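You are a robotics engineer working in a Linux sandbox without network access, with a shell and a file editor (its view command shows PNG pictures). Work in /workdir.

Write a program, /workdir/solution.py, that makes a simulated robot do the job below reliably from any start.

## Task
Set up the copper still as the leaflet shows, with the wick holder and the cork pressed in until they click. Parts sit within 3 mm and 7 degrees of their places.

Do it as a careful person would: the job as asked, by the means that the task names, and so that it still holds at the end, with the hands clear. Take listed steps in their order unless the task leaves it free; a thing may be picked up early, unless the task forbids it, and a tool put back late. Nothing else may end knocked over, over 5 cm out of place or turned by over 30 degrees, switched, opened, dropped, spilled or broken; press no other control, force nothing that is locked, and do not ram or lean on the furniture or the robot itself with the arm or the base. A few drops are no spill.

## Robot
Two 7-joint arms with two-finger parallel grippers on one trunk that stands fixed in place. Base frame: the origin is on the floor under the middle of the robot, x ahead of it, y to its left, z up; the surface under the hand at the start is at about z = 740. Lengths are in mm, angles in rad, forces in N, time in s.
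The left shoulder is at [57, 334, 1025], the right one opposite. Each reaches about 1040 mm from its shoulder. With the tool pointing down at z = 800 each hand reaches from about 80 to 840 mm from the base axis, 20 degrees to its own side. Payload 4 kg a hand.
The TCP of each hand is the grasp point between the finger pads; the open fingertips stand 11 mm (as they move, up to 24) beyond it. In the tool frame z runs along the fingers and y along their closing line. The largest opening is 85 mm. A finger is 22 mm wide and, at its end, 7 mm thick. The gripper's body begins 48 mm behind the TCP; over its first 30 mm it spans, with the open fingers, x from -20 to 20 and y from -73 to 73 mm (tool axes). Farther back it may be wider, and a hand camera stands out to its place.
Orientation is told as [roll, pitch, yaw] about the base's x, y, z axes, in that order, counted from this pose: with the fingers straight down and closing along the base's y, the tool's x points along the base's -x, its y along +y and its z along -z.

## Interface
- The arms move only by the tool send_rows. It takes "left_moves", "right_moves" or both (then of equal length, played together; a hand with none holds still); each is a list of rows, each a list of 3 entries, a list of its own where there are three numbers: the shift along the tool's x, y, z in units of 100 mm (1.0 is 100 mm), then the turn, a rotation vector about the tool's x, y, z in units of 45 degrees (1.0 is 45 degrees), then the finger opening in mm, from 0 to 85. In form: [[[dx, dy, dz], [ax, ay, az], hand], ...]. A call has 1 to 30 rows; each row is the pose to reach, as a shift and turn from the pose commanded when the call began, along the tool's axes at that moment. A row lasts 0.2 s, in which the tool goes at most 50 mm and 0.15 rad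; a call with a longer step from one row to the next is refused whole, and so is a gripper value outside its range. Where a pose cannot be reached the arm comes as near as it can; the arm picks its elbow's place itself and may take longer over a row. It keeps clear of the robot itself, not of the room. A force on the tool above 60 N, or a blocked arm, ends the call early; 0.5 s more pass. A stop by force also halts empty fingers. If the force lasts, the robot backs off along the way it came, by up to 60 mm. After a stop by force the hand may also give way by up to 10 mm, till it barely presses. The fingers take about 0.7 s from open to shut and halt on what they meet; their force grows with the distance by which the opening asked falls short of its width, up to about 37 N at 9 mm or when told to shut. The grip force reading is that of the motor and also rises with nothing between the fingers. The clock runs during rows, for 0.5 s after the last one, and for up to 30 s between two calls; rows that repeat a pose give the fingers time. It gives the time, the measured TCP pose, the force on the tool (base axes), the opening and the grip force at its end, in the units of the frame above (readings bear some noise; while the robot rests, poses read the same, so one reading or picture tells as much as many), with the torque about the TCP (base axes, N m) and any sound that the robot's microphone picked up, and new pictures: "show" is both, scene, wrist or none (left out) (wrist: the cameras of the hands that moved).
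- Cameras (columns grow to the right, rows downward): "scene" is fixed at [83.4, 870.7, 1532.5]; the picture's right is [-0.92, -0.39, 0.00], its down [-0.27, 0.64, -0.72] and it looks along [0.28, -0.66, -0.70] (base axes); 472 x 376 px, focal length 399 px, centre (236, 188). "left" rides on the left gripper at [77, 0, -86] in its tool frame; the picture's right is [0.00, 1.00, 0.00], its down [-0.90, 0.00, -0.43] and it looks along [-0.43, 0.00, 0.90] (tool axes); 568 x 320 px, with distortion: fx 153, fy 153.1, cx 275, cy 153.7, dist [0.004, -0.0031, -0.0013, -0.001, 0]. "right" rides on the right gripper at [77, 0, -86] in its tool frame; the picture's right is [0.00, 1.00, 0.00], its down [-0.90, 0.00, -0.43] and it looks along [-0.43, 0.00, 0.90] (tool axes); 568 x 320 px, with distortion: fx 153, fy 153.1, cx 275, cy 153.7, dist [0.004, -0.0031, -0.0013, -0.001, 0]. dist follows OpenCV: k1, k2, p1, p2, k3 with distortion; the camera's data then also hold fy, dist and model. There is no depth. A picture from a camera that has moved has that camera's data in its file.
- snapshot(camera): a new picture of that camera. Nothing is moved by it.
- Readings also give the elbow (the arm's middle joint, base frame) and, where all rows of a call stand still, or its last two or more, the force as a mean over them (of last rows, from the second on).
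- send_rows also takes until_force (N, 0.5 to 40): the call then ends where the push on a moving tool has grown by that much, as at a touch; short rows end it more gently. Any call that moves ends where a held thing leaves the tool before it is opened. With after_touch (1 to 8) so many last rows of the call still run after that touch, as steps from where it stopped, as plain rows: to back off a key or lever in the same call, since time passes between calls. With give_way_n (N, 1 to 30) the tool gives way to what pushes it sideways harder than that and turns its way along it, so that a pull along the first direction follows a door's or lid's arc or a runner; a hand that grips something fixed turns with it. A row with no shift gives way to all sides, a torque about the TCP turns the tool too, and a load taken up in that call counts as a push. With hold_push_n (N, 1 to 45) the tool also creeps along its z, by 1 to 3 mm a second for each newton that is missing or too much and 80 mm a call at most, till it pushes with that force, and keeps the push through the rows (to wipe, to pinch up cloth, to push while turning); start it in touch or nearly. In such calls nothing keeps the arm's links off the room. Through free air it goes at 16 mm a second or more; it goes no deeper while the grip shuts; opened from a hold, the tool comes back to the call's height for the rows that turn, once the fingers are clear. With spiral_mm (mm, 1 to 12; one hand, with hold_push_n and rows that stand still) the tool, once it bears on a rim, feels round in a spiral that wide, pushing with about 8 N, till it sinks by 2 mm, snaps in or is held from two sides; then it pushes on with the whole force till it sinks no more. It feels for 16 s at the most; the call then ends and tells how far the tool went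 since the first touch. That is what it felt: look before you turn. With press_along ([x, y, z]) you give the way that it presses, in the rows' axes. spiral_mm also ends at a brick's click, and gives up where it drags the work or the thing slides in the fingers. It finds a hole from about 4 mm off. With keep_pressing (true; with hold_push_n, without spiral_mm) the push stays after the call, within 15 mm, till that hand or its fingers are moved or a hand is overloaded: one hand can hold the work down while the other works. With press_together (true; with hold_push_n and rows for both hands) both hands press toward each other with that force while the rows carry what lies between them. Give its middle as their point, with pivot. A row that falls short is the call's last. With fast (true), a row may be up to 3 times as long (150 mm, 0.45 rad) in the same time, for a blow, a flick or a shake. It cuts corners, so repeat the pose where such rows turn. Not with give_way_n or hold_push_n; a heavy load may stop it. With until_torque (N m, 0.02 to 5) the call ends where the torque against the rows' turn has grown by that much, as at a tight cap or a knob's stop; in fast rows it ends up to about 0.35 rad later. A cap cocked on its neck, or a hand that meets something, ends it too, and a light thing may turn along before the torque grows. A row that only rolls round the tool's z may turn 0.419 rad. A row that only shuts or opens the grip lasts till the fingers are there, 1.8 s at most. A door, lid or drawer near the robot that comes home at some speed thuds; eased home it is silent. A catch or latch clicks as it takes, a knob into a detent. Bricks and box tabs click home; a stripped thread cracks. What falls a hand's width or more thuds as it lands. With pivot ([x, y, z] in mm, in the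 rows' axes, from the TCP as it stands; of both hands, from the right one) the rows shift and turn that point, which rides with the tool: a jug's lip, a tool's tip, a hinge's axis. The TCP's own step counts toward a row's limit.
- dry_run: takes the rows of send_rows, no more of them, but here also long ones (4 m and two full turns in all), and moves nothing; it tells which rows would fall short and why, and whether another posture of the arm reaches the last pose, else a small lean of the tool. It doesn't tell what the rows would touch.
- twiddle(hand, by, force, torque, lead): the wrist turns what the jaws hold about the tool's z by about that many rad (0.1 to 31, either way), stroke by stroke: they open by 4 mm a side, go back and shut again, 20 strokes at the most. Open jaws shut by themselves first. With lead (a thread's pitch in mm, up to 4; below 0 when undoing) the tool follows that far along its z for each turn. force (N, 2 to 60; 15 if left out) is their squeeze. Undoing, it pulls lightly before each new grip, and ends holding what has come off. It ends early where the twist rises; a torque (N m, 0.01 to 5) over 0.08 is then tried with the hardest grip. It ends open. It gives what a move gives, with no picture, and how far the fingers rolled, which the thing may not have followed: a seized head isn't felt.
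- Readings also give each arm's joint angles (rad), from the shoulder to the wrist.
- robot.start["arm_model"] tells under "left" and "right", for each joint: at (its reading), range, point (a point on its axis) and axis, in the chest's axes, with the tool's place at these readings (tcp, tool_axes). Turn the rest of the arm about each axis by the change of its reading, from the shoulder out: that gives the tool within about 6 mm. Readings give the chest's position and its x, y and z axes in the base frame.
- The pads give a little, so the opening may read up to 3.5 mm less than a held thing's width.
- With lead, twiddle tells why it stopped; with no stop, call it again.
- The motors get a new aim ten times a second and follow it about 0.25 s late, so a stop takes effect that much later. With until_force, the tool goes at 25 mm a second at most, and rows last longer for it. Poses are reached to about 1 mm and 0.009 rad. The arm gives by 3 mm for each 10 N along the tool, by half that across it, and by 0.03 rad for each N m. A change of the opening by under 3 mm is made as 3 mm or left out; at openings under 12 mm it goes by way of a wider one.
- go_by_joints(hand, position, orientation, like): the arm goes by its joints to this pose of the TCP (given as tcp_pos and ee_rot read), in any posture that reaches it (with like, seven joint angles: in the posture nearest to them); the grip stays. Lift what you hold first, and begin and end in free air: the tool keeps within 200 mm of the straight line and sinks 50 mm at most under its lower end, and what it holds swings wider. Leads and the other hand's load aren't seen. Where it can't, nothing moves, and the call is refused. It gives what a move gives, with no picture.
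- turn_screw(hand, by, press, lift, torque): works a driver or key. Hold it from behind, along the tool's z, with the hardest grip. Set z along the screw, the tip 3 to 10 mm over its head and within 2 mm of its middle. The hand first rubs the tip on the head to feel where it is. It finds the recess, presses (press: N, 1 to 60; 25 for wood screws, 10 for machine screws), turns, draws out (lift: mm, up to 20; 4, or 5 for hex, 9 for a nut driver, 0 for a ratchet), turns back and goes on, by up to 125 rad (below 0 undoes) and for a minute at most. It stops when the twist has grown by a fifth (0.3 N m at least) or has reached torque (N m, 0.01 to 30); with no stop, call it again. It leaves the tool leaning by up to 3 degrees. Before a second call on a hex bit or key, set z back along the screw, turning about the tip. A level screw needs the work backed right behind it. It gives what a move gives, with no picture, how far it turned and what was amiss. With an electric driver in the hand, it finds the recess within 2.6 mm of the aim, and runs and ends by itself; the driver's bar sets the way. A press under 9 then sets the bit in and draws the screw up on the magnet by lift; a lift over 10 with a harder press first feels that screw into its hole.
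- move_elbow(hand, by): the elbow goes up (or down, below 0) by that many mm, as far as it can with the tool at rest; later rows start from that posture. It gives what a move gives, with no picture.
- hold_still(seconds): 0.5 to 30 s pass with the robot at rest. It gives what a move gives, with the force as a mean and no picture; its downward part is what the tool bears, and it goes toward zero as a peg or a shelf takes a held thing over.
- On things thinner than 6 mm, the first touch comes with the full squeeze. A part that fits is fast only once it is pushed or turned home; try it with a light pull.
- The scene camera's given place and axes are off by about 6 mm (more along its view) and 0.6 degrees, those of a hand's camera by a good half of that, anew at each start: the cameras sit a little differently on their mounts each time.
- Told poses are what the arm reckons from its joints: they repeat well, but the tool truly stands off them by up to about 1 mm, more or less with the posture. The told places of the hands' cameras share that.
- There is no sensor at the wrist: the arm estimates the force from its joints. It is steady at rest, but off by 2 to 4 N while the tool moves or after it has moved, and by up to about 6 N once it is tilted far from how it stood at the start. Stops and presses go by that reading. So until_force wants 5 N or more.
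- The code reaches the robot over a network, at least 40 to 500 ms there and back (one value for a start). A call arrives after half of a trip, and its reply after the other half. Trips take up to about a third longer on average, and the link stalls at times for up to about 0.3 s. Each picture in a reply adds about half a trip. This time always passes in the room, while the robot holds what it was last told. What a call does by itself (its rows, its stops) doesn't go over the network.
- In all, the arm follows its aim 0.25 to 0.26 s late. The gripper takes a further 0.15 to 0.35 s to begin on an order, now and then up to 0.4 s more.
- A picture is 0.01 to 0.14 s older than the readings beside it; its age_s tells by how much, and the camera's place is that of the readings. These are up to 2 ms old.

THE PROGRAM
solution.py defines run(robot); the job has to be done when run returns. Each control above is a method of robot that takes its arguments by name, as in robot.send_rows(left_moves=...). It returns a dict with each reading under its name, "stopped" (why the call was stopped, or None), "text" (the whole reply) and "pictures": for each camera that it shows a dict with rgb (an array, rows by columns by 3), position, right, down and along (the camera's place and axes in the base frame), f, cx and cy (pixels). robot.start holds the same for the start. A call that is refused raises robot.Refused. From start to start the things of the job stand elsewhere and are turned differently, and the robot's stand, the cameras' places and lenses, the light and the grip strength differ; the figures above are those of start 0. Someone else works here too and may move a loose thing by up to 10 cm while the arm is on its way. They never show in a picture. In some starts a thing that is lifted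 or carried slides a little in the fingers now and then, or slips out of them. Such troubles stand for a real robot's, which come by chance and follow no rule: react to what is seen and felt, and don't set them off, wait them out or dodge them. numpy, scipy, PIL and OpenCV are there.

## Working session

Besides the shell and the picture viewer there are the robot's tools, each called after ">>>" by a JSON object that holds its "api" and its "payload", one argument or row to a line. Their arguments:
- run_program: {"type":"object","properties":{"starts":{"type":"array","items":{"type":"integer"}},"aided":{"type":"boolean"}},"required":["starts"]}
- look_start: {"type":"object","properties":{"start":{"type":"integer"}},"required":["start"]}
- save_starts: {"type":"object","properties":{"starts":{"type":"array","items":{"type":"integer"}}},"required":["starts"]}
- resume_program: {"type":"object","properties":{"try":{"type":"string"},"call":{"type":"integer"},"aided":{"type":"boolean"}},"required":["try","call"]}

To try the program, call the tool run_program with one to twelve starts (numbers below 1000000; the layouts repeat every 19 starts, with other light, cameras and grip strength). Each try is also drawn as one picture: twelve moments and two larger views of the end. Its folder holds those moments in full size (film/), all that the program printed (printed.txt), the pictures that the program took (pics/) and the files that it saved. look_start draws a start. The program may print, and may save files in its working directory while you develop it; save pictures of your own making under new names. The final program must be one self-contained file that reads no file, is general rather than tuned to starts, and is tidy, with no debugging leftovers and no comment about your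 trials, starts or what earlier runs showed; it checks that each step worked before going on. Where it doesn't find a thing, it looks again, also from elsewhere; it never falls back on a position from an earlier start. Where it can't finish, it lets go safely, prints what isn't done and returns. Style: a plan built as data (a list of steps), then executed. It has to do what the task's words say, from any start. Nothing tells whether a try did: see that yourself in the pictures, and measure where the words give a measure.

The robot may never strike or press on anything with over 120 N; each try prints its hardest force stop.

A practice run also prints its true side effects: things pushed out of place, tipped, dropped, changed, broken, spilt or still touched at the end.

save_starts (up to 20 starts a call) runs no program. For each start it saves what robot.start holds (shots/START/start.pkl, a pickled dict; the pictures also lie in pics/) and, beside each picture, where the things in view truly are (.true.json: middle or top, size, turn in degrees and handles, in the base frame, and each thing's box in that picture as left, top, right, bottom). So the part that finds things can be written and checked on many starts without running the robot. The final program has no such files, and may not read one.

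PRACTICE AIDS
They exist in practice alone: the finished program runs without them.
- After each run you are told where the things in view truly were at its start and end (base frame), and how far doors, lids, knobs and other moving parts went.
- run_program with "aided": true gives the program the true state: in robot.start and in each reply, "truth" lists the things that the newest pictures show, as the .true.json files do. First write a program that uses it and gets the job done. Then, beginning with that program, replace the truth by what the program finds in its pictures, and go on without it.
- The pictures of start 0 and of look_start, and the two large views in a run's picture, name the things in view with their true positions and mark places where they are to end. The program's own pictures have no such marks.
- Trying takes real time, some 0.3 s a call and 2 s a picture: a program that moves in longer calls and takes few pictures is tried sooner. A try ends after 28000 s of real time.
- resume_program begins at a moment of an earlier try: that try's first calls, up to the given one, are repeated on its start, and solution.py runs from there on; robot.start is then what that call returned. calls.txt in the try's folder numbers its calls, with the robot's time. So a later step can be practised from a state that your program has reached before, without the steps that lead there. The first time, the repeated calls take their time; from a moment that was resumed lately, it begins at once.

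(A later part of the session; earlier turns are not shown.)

View /workdir/v/a.png

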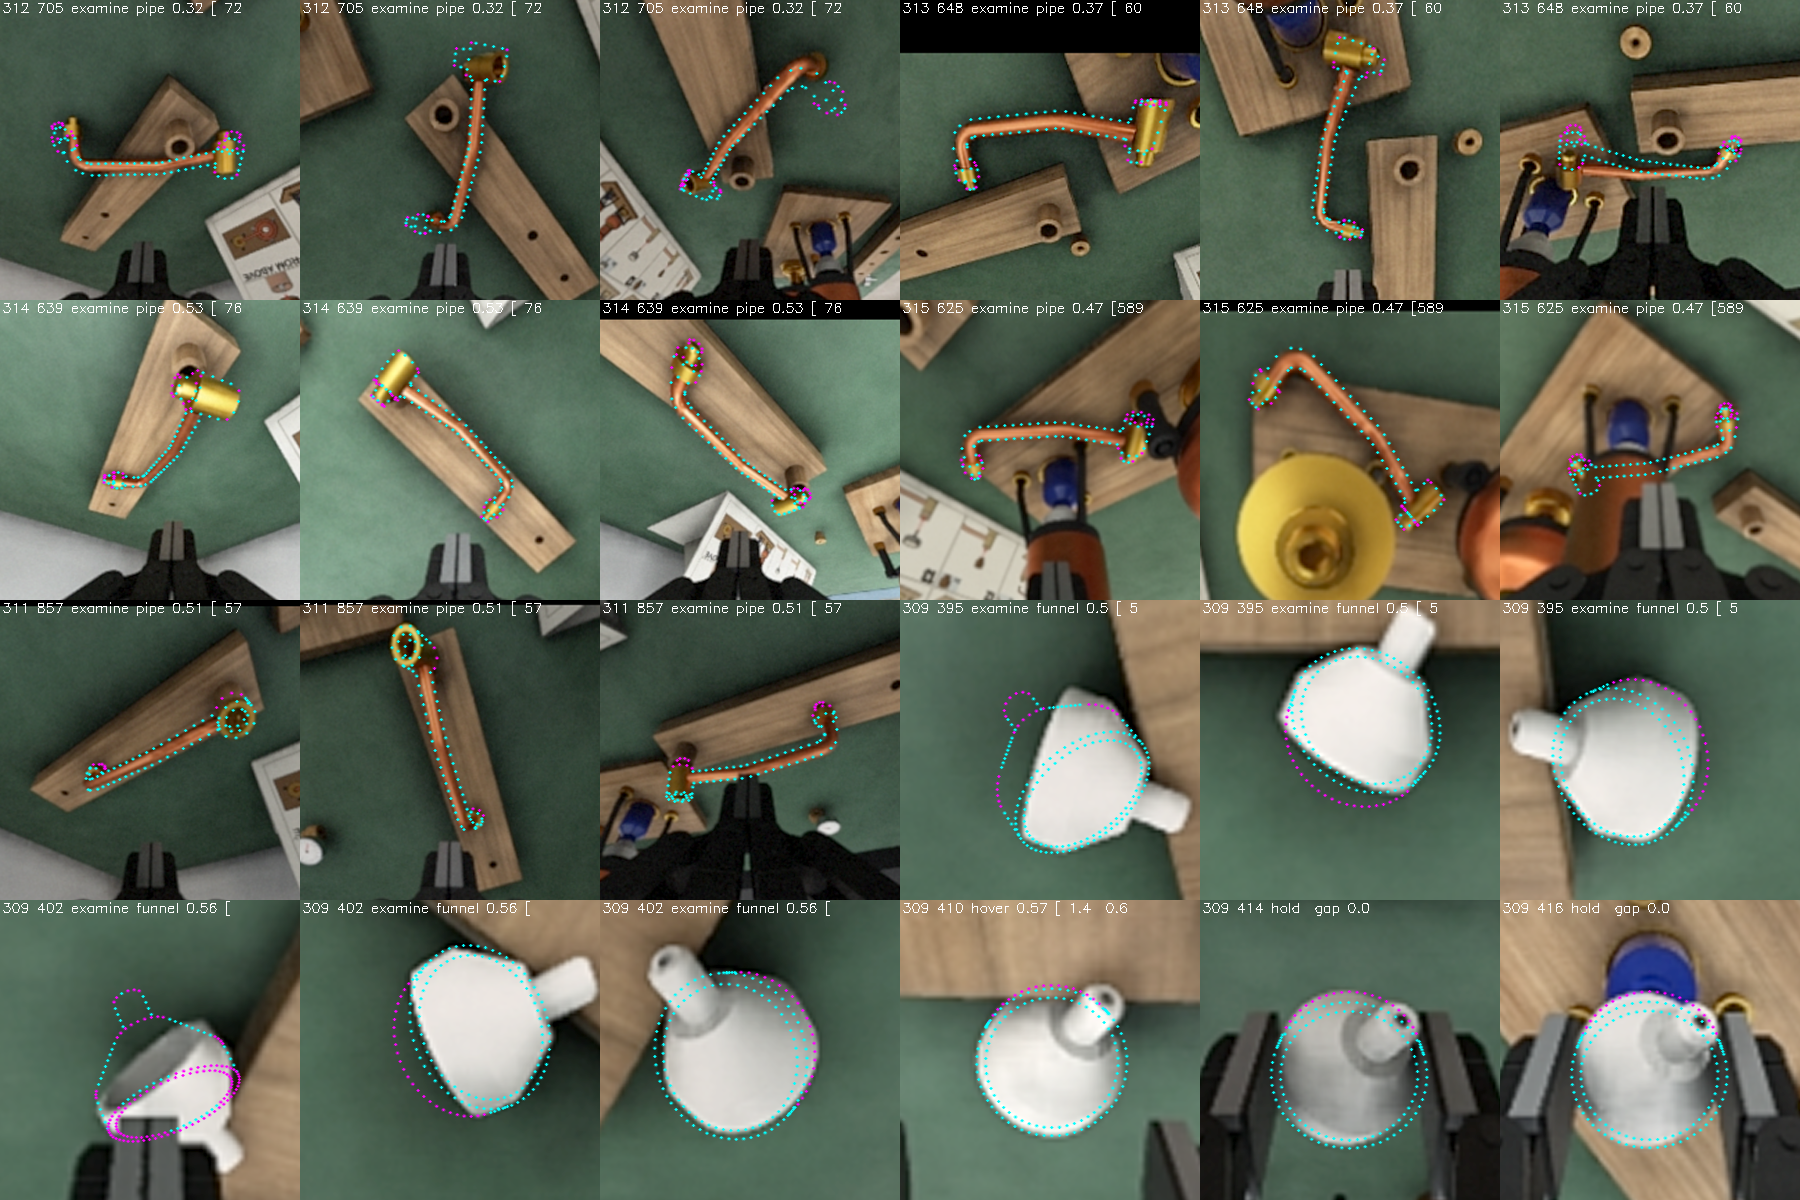

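```bash
cd /workdir && cat src/65_search.py src/40_find.py
```

```text
# ---------------------------------------------------------------- telling the parts apart

ON_TABLE = np.array([1, 1, 0, 0, 0, 0])
TURNING = np.array([0, 0, 0, 0, 0, 1])
FAINT, LIKELY, SURE, PLAIN = 0.22, 0.33, 0.45, 0.68      # qualities of a match


def home_in(kind, place, shots, hiders, leans=False):
    """From a rough place of a part that rests, or else leans, to the true one; returns the quality (up to 1) and the pose."""
    shape, turns = kind.shape, kind.period_at(place) > 0
    shots = best_views(shots, carry(place, shape.points), 3)
    suits, place = slide(shape, place, shots, 6 + shape.reach / 4, hiders)
    if suits < 0.15:
        return 0.0, place
    if turns:
        centre = carry(place, shape.centre)
        place = max((slide(shape, moved(place, TURNING * yaw * min(0.3, 12 / shape.reach), centre), shots, 5, hiders)
                     for yaw in (-1, -0.5, 0, 0.5, 1)), key=first)[1]
    slack = 4 * ON_TABLE + 0.15 * TURNING * turns + leans * np.array([0, 0, 6, 0.2, 0.2, 0])
    place, support = fit(shape, place, shots, slack, hiders, (4, 3) * leans + (2.5, 2, 1.5, 1, 1))
    return (support + slide(shape, place, shots, 0, hiders)[0]) / 2, place


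def fit_widely(shape, place, shots, hiders, turns, span):
    """Fits a shape to pictures, the first from above.  As like edges lie side by side, it also starts from turns
    and from shifts by up to the span.  Returns the pose, at the height that it had, and the share of edges that fit."""
    middle = carry(place, shape.middle)

    def tried(start):
        found, support = fit(shape, start, shots, (3, 3, 2, 0, 0, 0.1 * turns), hiders)
        ray = carry(found, shape.middle) - shots[0].eye      # a picture tells the way to a thing better than how far it is
        level = shifted(found, ray / ray[2] * (place - found)[2, 3])
        far = np.linalg.norm(carry(level, shape.middle) - middle)
        return support + 0.3 * slide(shape, found, shots, 0, hiders)[0] - 0.06 * far / span, level, support

    ring = [np.array([np.cos(a), np.sin(a), 0, 0, 0, 0]) for a in np.arange(6) * np.pi / 3]
    twists = [TURNING * yaw * min(0.2, 9 / shape.reach) for yaw in (-3, -2, -1, 1, 2, 3) if turns]
    best = tried(place)
    for motions in ([span * way for way in ring], twists, [span / 2 * way for way in ring], twists[2:4]):
        start = best[1]
        best = max([best, *(tried(moved(start, motion, carry(start, shape.centre))) for motion in motions)], key=first)
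    return best[1:]


def grounds_at(spot, reach, things):
    """The heights that a part of this reach may lie on with its centre at a spot: the table's or a wooden block's."""
    for thing in wooden_and_other(things)[0]:
        block, local = thing.shape.blocks[0], carry(inverse(thing.pose), spot)
        outside = np.maximum(block.low - local, local - block.high)[:2].max()
        if outside < reach / 2:
            return [TABLE + block.high[2]] + [TABLE] * bool(outside > 0)
    return [TABLE]


def poses_at(kind, rests, spot, shots, hiders, count=3):
    """The few ways of resting with its centre near a spot that suit the pictures best."""
    shots, tried = best_views(shots, spot + kind.shape.points - kind.shape.centre, 2), []
    for rest, ground in itertools.product(rests, grounds_at(spot, kind.shape.reach, hiders)):
        for yaw in np.arange(0, kind.period_at(rest) + 0.01, min(0.55, 20 / kind.shape.reach)):
            place = pose(yaw=yaw) @ rest
            place[:3, 3] += np.r_[(spot - carry(place, kind.shape.centre))[:2], ground]
            tried.append(slide(kind.shape, place, shots, 6 + kind.shape.reach / 3, hiders))
            if len(tried) > 3 and max(tried, key=first)[0] < 0:
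                break
    return [place for _, place in sorted(tried, key=first)[-count:]]


def guesses_for(name, kind, evidence, shots, hiders, anyhow=False):
    """Places where a part may be, in one of its usual rests or else anyhow, as (quality, thing)."""
    places, rests = [], kind.rests if anyhow else kind.usual
    for rest in rests:
        places += [place for score, place in evidence.matches(kind.shape, rest, kind.period_at(rest), 3) if score > 0.04]
    spots = []
    for centre in [carry(place, kind.shape.centre) for place in places] + evidence.spots(2 + anyhow):
        if all(np.linalg.norm((centre - spot)[:2]) > max(12, kind.shape.reach / 2) for spot in spots):
            spots.append(centre)
    if anyhow or kind.shape.reach < 40 and len(rests) > 1:
        places += [place for spot in spots for place in poses_at(kind, rests, spot, shots, hiders)]
    else:
        places += [moved(place, TURNING * np.pi, carry(place, kind.shape.centre))
                   for place in places if kind.period_at(place) > THIRD]
    fits = [home_in(kind, place, shots, hiders) for place in places]
    guesses = [(quality, Thing(name, kind.shape, place)) for quality, place in fits if quality > (FAINT if anyhow else LIKELY)]
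    taken = wooden_and_other(hiders)[1] if anyhow else hiders
    return [guess for guess in guesses if not any(overlap(guess[1], other) for other in taken)]


def lie_of(kind, places, shots, hiders):
    """How a part lies that close views show at about the first of these places, as (quality, pose)."""
    def ranked(starts, leans=False):
        fits = [home_in(kind, start, shots, hiders, leans) for start in starts]
        return sorted((((2 * quality + coincidence(kind.shape, place, shots, hiders)) / 3 - 0.045 * leans, place)
                       for quality, place in fits), key=first, reverse=True)

    spot = carry(places[0], kind.shape.centre)
    found = ranked([*places, *(place for rest in kind.rests for place in poses_at(kind, [rest], spot, shots, hiders, 2))])
    found = ranked([moved(place, TURNING * yaw, carry(place, kind.shape.centre))
                    for _, place in found[:4] for yaw in (0, np.pi)])[0]
    if found[0] < PLAIN:
        spot = carry(found[1], kind.shape.centre)
        leaning = ranked([found[1], places[0], *poses_at(kind, kind.leanings, spot, shots, hiders, 6)], True)[0]
        note("leaning", round(found[0], 2), round(leaning[0], 2))  # DEV
        found = max(found, leaning, key=first)
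    return found


def overlap(one, other):
    """Whether the middle of the smaller of two things lies within the larger one, seen from above."""
    small, large = sorted((one, other), key=lambda thing: thing.shape.reach)
    hull = cv2.convexHull(np.ascontiguousarray(large.body.points[:, :2]))
    return cv2.pointPolygonTest(hull, tuple(map(float, small.middle[:2])), True) > -2


def identify(kinds, evidence, shots, known):
    """Finds parts of these named kinds one by one, the surest first; returns them as (quality, thing)."""
    found, guesses, known = [], {}, list(known)
    while True:
        missing = [name for name in kinds if all(name != thing.name for _, thing in found)]
        for name in missing:
            if name not in guesses:
                guesses[name] = guesses_for(name, kinds[name], evidence, shots, known)
        if not any(guesses[name] for name in missing):
            return found
        found.append(max((guess for name in missing for guess in guesses[name]), key=first))
        known.append(found[-1][1])
        known[-1].q = (found[-1][0], sorted([(round(g[0], 2), g[1].name) for n in missing for g in guesses[n] if overlap(g[1], known[-1]) and (g[1].name != known[-1].name or g[1].pose[:3, 2] @ known[-1].pose[:3, 2] < 0.9 or 'rack' in g[1].name and g[1].pose[:3, 0] @ known[-1].pose[:3, 0] < 0.9)])[-1:])  # DEV
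        evidence.rule_out(evidence.inside(known[-1].body.points))
        guesses = {name: [guess for guess in guesses[name] if not overlap(guess[1], known[-1])] for name in missing}
        if max((guess[0] for rest in guesses.values() for guess in rest), default=0) < SURE + 0.1:
            guesses = {name: rest for name, rest in guesses.items() if rest and max(rest, key=first)[0] > SURE}


def gone_from(shot, thing, hiders):
    """Whether a picture has a good view of a thing's place and does not show it there."""
    points, way = carry(thing.pose, thing.shape.points[::7]), shot.eye - thing.middle
    if np.linalg.norm(way) > 200 + 5 * thing.shape.reach or unit(way)[2] < 0.6:
        return False
    if (shot.sees(shot.project(points)) & ~hidden(points, shot.eye, hiders)).mean() < 0.7:
        return False
    return slide(thing.shape, thing.pose, [shot], 5, hiders)[0] < 0.05


# ---------------------------------------------------------------- finding things by their colours

# Per material: mean and spread of brightness, redness and blueness (logarithmic, against the table's green).
TINTS = [(GREEN, (-0.15, 0.00, 0.00), (0.55, 0.06, 0.06)),
         (WOOD, (0.42, 0.54, -0.08), (0.30, 0.06, 0.06)),
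         (WOOD, (0.70, 0.51, -0.17), (0.22, 0.07, 0.05)),
         (COPPER, (0.15, 0.93, -0.35), (0.55, 0.15, 0.13)),
         (COPPER, (-0.75, 1.60, -0.25), (0.50, 0.45, 0.25)),
         (BRASS, (0.25, 0.54, -0.65), (0.55, 0.12, 0.28)),
         (IRON, (-0.75, 0.27, 0.18), (0.40, 0.09, 0.08)),
         (STEEL, (0.62, 0.31, 0.21), (0.35, 0.06, 0.06)),
         (WHITE, (1.38, 0.33, 0.26), (0.27, 0.06, 0.06)),
         (BLUE, (-0.40, -0.06, 1.10), (0.50, 0.16, 0.32)),
         (PURPLE, (0.05, 0.45, 0.73), (0.35, 0.08, 0.17)),
         (HOLE, (-1.50, 0.45, -0.25), (0.45, 0.50, 0.60))]


def materials_in(shot):
    """For each pixel, how much it looks like each material (0 to 255)."""
    logs = np.log(shot.rgb.astype(np.float32) + 6)
    red, green, blue = np.moveaxis(logs, -1, 0)
    table = (green - red > 0.12) & (green - blue > 0.08) & ~shot.blind
    logs -= np.median(logs[table if table.sum() > 200 else ~shot.blind], axis=0)
    tint = logs @ np.array([[1 / 3, 1, 0], [1 / 3, -1, -1], [1 / 3, 0, 1]], np.float32)
    tint[shot.rgb.min(2) > 243] = (1.15, 0.33, 0.25)      # glare
    likeness = np.zeros((*green.shape, HOLE + 1), np.float32)
    for material, mean, spread in TINTS:
        away = (tint - np.float32(mean)) / np.float32(spread)
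        likeness[..., material] += (1 + np.einsum("ijk,ijk->ij", away, away) / 4) ** -3
    likeness /= likeness.sum(2, keepdims=True) + 0.01
    likeness[..., COPPER] += 0.5 * likeness[..., HOLE]
    likeness[..., [STEEL, WHITE]] += 0.5 * likeness[..., [WHITE, STEEL]]
    return (255 * likeness).astype(np.uint8)


@lru_cache(maxsize=None)
def top_view(shape, rest):
    """Points on what shows of a resting shape from above and on the table round it,
    with their materials and their shares in the whole."""
    rest = np.reshape(rest, (4, 4))
    cloud = carry(rest, shape.points)
    low, high = cloud.min(0)[:2], cloud.max(0)[:2]
    step = max(1.0, (high - low).max() / 150)
    rim = int(np.ceil(max(6.0, shape.reach / 12) / step))
    ticks = [np.arange(a - step * (rim + 1), b + step * (rim + 2), step) for a, b in zip(low, high)]
    grid = np.stack(np.meshgrid(*ticks, [0.0], indexing="ij"), -1).reshape(-1, 3)
    eye = np.array([*(low + high) / 2, 2e4])
    rays = unit(grid - eye)
    distance, faces = shape.cast(carry(inverse(rest), eye), rays @ rest[:3, :3])
    material = shape.materials[faces]
    solid = (material >= 0).reshape(len(ticks[0]), -1).astype(np.uint8)
    gaps = cv2.distanceTransform(1 - solid, cv2.DIST_L2, 3).ravel()
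    grid[material >= 0] = (eye + rays * np.where(material >= 0, distance, 0)[:, None])[material >= 0]
    material[(gaps > rim / 3) & (gaps <= rim)] = GREEN
    chosen, shares = [], []
    for m in np.unique(material[material >= 0]):
        every = np.flatnonzero(material == m)
        some = np.random.default_rng(0).permutation(every)[:90]
        chosen += list(some)
        shares += [(1 if m == GREEN else len(every) / solid.sum()) / len(some)] * len(some)
    return grid[chosen], material[chosen], np.array(shares)


def wooden_and_other(things):
    """The things that a part may lie on as on the table, and the rest."""
    return [thing for thing in things if thing.shape.wooden], [thing for thing in things if not thing.shape.wooden]


def slide(shape, place, shots, span, hiders=()):
    """Shifts a shape over the table, by the span at most, to where the pictures' colours suit it best:
    its own within its outline, the ground's round it.  Returns how well they do (up to 1) and the pose."""
    ticks = np.linspace(-span, span, 11 if span else 1)
    shifts = np.stack(np.meshgrid(ticks, ticks, [0.0]), -1).reshape(-1, 1, 3)
    sums, weights = np.outer((0, 5.0), np.ones(len(shifts))), np.full((2, len(shifts)), 8.0)
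    wooden, other = wooden_and_other(hiders)
    for shot in shots:
        wood = shot.cover([thing.body.points[::9] for thing in wooden], 0)
        flat = shot.project(carry(place, shape.points[::5]))
        low, high = np.clip([flat.min(0), flat.max(0)], -100, 700)
        step = max(np.sqrt(np.prod(high - low + 1)) / 19, 1)
        rim = 1.4 * step + 3
        grid = np.stack(np.meshgrid(*[np.arange(a - rim, b + rim + 1, step) for a, b in zip(low, high)]), -1)
        rays = shot.rays(grid.reshape(-1, 2))
        distance, faces = shape.cast(carry(inverse(place), shot.eye), rays @ place[:3, :3])
        solid, material = faces >= 0, shape.materials[faces]
        gaps = step * cv2.distanceTransform((~solid).reshape(grid.shape[:2]).astype(np.uint8), cv2.DIST_L2, 3).ravel()
        points = shot.eye + rays * np.where(solid, distance, np.linalg.norm(carry(place, shape.middle) - shot.eye))[:, None]
        clear = ~hidden(points, shot.eye, wooden)
        clear &= ~hidden(np.where(solid[:, None], points, shot.eye + 2000 * rays), shot.eye, other)
        clear &= (material != STEEL) | ~mirrors_table(
            rays @ place[:3, :3], shape.normals(carry(inverse(place), points), faces), place[2, :3])
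        own = np.setdiff1d(material, (-1, HOLE))
        for k, chosen in enumerate((clear & solid, clear & (gaps > 2.2) & (gaps < rim))):
            pixels = shot.project(points[chosen] + shifts)
            seen = shot.sees(pixels)
            u, v = np.moveaxis(np.round(pixels).astype(int) * seen[..., None], -1, 0)
            shown = shot.materials[v, u] / np.float32(255)
            shown[..., GREEN] += wood[v, u] * shown[..., WOOD]
            shown[..., WOOD] *= ~wood[v, u]
            if k:
                suits = 0.6 * shown[..., GREEN] + 0.4 * (1 - shown[..., own].max(2, initial=0))
            else:
                suits = 0.4 * (1 - shown[..., GREEN]) + 0.6 * shown[:, np.arange(chosen.sum()), material[chosen]]
            sums[k], weights[k] = sums[k] + (suits * seen).sum(1), weights[k] + seen.sum(1)
    scores = (sums / weights).sum(0) - 1
    return scores.max(), shifted(place, shifts[scores.argmax(), 0])


def coincidence(shape, place, shots, hiders):
    """How far a shape's silhouette coincides with what stands out from the table round it (up to 1)."""
    both, either, offsets = 0.0, 1.0, shape.points[::5] - shape.centre
    for shot in shots:
        around = shot.cover([carry(place, shape.centre + 1.2 * np.vstack([offsets, -offsets]))], 3) & ~shot.blind
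        v, u = np.nonzero(around)
        v, u = [index[::1 + len(v) // 2000] for index in (v, u)]
        rays = shot.rays(np.c_[u, v])
        clear = ~hidden(shot.eye + 2000 * rays, shot.eye, hiders)
        solid = shape.cast(carry(inverse(place), shot.eye), rays @ place[:3, :3])[1] >= 0
        other = shot.materials[v, u, GREEN] < 60
        both, either = both + (solid & other & clear).sum(), either + ((solid | other) & clear).sum()
    return both / either


def agreement(shot, shape, places):
    """How well a picture's edges and colours agree with a held shape at each of these places,
    of which the first is the expected one."""
    flat = shot.project(np.vstack([carry(place, shape.points[::9]) for place in places[::3]]))
    low, high = np.clip([flat.min(0) - 2, flat.max(0) + 2], 0, shot.size)
    step = max(np.sqrt(np.prod(high - low + 1)) / 45, 1)
    grid = np.stack(np.meshgrid(*[np.arange(a, b, step) for a, b in zip(low, high)]), -1).reshape(-1, 2)
    grid = grid[shot.sees(grid)]
    rays, shown, sums = shot.rays(grid), shot.materials[tuple(np.round(grid).astype(int).T[::-1])] / 255, []
    for place in places:
        eye = carry(inverse(place), shot.eye)
        step = max(1.5 * np.linalg.norm(eye - shape.middle) / shot.lens[0, 0], shape.reach / 40)
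        points, ways, plain = shape.outline(eye, place[2, :3], step)
        pixels = shot.project(carry(place, points))
        u, v = unit(shot.project(carry(place, points + 0.1 * ways)) - pixels).T
        edges = (sample(shot.grain, pixels[None])[0] * np.c_[v * v - u * u, -2 * u * v]).sum(1)
        weights = shot.sees(pixels) * np.maximum(plain, 0.5) * (0.1 + np.abs(u))
        faces = shape.cast(eye, rays @ place[:3, :3])[1]
        solid = faces >= 0
        colours = shown[solid, shape.materials[faces[solid]]] - 2 * shown[solid, GREEN]
        sums.append(((edges - 0.1) @ weights, (colours - 0.15).sum(), weights.sum() + 3, solid.sum() + 10))
    sums = np.array(sums)
    return (sums[:, :2] / sums[0, 2:]).sum(1)


def slip_of(shot, shape, place, pivot, pull):
    """The pose of a held shape if a picture shows that it has slid between the pads, along an earlier
    pull or straight down, or that its weight has swung it about the pivot; else None."""
    centre, axis = carry(place, pivot), shot.tool[:3, 1]
    lever = np.linalg.norm(shape.points - pivot, axis=1).max()
    ways = [unit(way - axis * (axis @ way)) for way in np.linspace(pull, -UP, 1 + int(3 * abs(1 + pull[2]) ** 0.5))]
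    tried = [(0.0, shifted(place, way * by)) for way in ways for by in (0, -1, 1, -2, 2, 3)]
    tried += [(0.05, shifted(place, way * by)) for way in ways for by in range(4, 15)]
    if np.linalg.norm(np.cross(carry(place, shape.centre) - centre, axis)) > 20:
        tried += [(0.3, moved(place, np.r_[0, 0, 0, axis * sign * by], centre)) for sign in (-1, 1)
                  for by in np.arange(4.5 / min(lever, 40), 0.5 + lever / 150, min(0.06, 2 / lever))]
    doubts, places = zip(*tried)
    scores = agreement(shot, shape, places) - doubts
    best = scores.argmax()
    note("slip", round(scores[np.array(doubts) > 0].max() - scores[np.array(doubts) == 0].max(), 2), (inverse(place) @ places[best])[:3, 3], np.degrees(turn_vector(places[best][:3, :3] @ place[:3, :3].T) @ axis).round()) if doubts[best] else 0  # DEV
    return places[best] if doubts[best] else None


def best_views(shots, cloud, count):
    """The few pictures that show a cloud of points best: whole, from near and steeply."""
    def worth(shot):
        way = shot.eye - cloud.mean(0)
        return shot.sees(shot.project(cloud[::7])).mean() ** 3 * way[2] ** 2 / np.linalg.norm(way) ** 3
    return sorted(shots, key=worth)[::-1][:count]


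class Evidence:
    """Which material the pictures show at each cell of a stretch of the table, level by level.
    Steep and near views count most.  What known things cover in a picture doesn't count,
    but their bare wood counts as table."""

    def __init__(self, shots, low, high, cell, height, known=(), table=None):
        self.low, self.cell, self.rise = np.array(low, float), cell, 2.4 * cell
        self.counts = np.ceil((np.subtract(high, low)) / cell).astype(int)
        views, (wooden, other) = [], wooden_and_other(known)
        covered = [thing.body.points for thing in other]
        covered += [carry(thing.pose, Shape(lathe).points) for thing in wooden for lathe in thing.shape.lathes]
        for shot in shots:
            rays = shot.rays(np.stack(np.meshgrid(*map(np.arange, shot.size)), -1))
            steep, above = np.maximum(-rays[..., 2], 0.01), shot.eye[2] - TABLE
            weight = steep ** 8 * (300 / above) ** 2
            weight[shot.blind | shot.cover(covered, 1)] = 0
            materials, wood = shot.materials.copy(), shot.cover([thing.body.points for thing in wooden], 1)
            materials[wood, GREEN], materials[wood, WOOD] = materials[wood, GREEN] + materials[wood, WOOD], 0
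            if table is not None:      # the walls tell nothing
                lands = shot.eye[:2] + rays[..., :2] * (above / steep)[..., None]
                materials = materials * ((lands > table.min(0) + (-200, 9)) & (lands < table.max(0) - 9)).all(2)[..., None]
            views.append((shot, materials, weight.astype(np.float32)))
        self.levels = np.stack([self._level(views, TABLE + self.rise * k) for k in range(int(height / self.rise) + 2)])
        self.ground = np.ones(self.counts, bool) if table is None else self.inside(table)      # for a thing's middle
        for thing in other:
            self.rule_out(self.inside(thing.body.points))

    def _level(self, views, z):
        total = np.zeros((*self.counts, HOLE + 1), np.float32)
        weights = np.full(self.counts, 1e-4, np.float32)
        for shot, materials, weight in views:
            span = 2.4 * (shot.eye[2] - z) * np.array([[-1], [1]])
            start, end = np.clip((shot.eye[:2] + span - self.low) / self.cell, 0, self.counts).astype(int)
            if (end > start).all():
                x, y = self.low + start * self.cell
                warp = shot.matrix @ [[0, self.cell, x], [self.cell, 0, y], [0, 0, z], [0, 0, 1]]
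                seen, heft = [cv2.warpPerspective(image, warp, tuple(map(int, (end - start)[::-1])),
                                                  flags=cv2.WARP_INVERSE_MAP | cv2.INTER_LINEAR)
                              for image in (materials, weight)]
                window = tuple(map(slice, start, end))
                total[window] += seen * heft[..., None]
                weights[window] += heft
        shares = np.moveaxis(total / weights[..., None], -1, 0) * (100 / 255)
        shares[1:] -= 0.5 * shares[GREEN]
        return shares.astype(np.int8)

    def table(self):
        """The corners of the rectangle round the largest green patch, or None."""
        mask = cv2.morphologyEx((self.levels[0, GREEN] > 50).astype(np.uint8), cv2.MORPH_OPEN, np.ones((3, 3)))
        _, labels, stats, _ = cv2.connectedComponentsWithStats(mask)
        if len(stats) < 2:
            return None
        cells = np.argwhere(labels == 1 + stats[1:, cv2.CC_STAT_AREA].argmax())
        return self.low + self.cell * cv2.boxPoints(cv2.minAreaRect(cells.astype(np.float32)))

    def inside(self, points):
        """The cells within the convex hull of these points of the room."""
        cells = np.round((points[:, :2] - self.low) / self.cell).astype(np.int32)
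        return cv2.fillConvexPoly(np.zeros(self.counts, np.uint8), cv2.convexHull(cells[:, ::-1].copy()), 1) > 0

    def rule_out(self, cells):
        """Nothing more is to be found in these cells."""
        self.levels[:, GREEN, cells] = 80
        self.levels[:, GREEN + 1:, cells] = -50
        self.ground[cells] = False

    def spots(self, count):
        """The middles of the few largest patches on the table that are not green and not yet explained."""
        other = self.levels[1:6, GREEN + 1:].clip(0).sum(1, dtype=np.int16).max(0) > 55
        mask = cv2.morphologyEx((other & self.ground).astype(np.uint8), cv2.MORPH_OPEN, np.ones((3, 3)))
        _, _, stats, middles = cv2.connectedComponentsWithStats(mask)
        width = np.minimum(stats[1:, cv2.CC_STAT_WIDTH], stats[1:, cv2.CC_STAT_HEIGHT])
        return [np.r_[self.low + self.cell * middles[1 + i, ::-1], TABLE + 15] for i in np.argsort(-width)[:count]]

    def matches(self, shape, rest, period, count):
        """The best few places of a shape that rests so, as (score up to 1, pose).
        period: the turn about the vertical after which it looks the same (0 for any)."""
        points, materials, shares = top_view(shape, tuple(rest.ravel()))
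        levels = np.clip(np.round(points[:, 2] / self.rise).astype(int), 0, len(self.levels) - 1)
        main = materials == np.bincount(materials, shares * np.where(materials == HOLE, 0.05, materials != GREEN)).argmax()
        crowd = [np.sort(np.linalg.norm(points[main] - p, axis=1))[:20].sum() for p in points[main]]
        anchor = np.flatnonzero(main)[np.argmin(crowd)]
        stride = 1 + int(shape.reach / 15 / self.cell)
        seeds = cv2.dilate((self.levels[levels[anchor], materials[anchor]] > 25).astype(np.uint8), np.ones((3, 3)))
        seeded = np.argwhere(seeds[::stride, ::stride]) * stride
        steps = np.array([self.counts[1], 1])
        planes = (levels * (HOLE + 1) + materials) * self.counts.prod()
        turns = max(1, int(period * shape.reach / (1.6 * self.cell * stride)))
        parts = np.float32(np.c_[materials == GREEN, materials != GREEN] * shares[:, None] / 100)
        found = []
        for yaw in np.arange(turns) * period / turns:
            offsets = (points - points[anchor]) @ turn(UP * yaw).T
            middle = np.round(offsets[materials != GREEN, :2].mean(0) / self.cell).astype(int)
            cells = seeded[self.ground.take((seeded + middle) @ steps, mode="clip")]
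            picks = (cells @ steps)[:, None] + planes + np.round(offsets[:, :2] / self.cell).astype(int) @ steps
            scores = (self.levels.take(picks, mode="clip") @ parts).clip(0).prod(1)
            origins = self.low + cells * self.cell - (turn(UP * yaw) @ points[anchor])[:2]
            found.append(np.c_[scores, origins, np.full(len(cells), yaw)][np.argsort(-scores)[:400]])
        found, best = np.vstack(found), []
        while len(found) and len(best) < count:
            score, x, y, yaw = found[found[:, 0].argmax()]
            best.append((score, pose((x, y, TABLE), yaw=yaw) @ rest))
            found = found[(np.hypot(*(found[:, 1:3] - (x, y)).T) > max(12, shape.reach / 3))
                          | (abs(wrap(found[:, 3] - yaw, period or 1)) > 0.7)]
        return best
```

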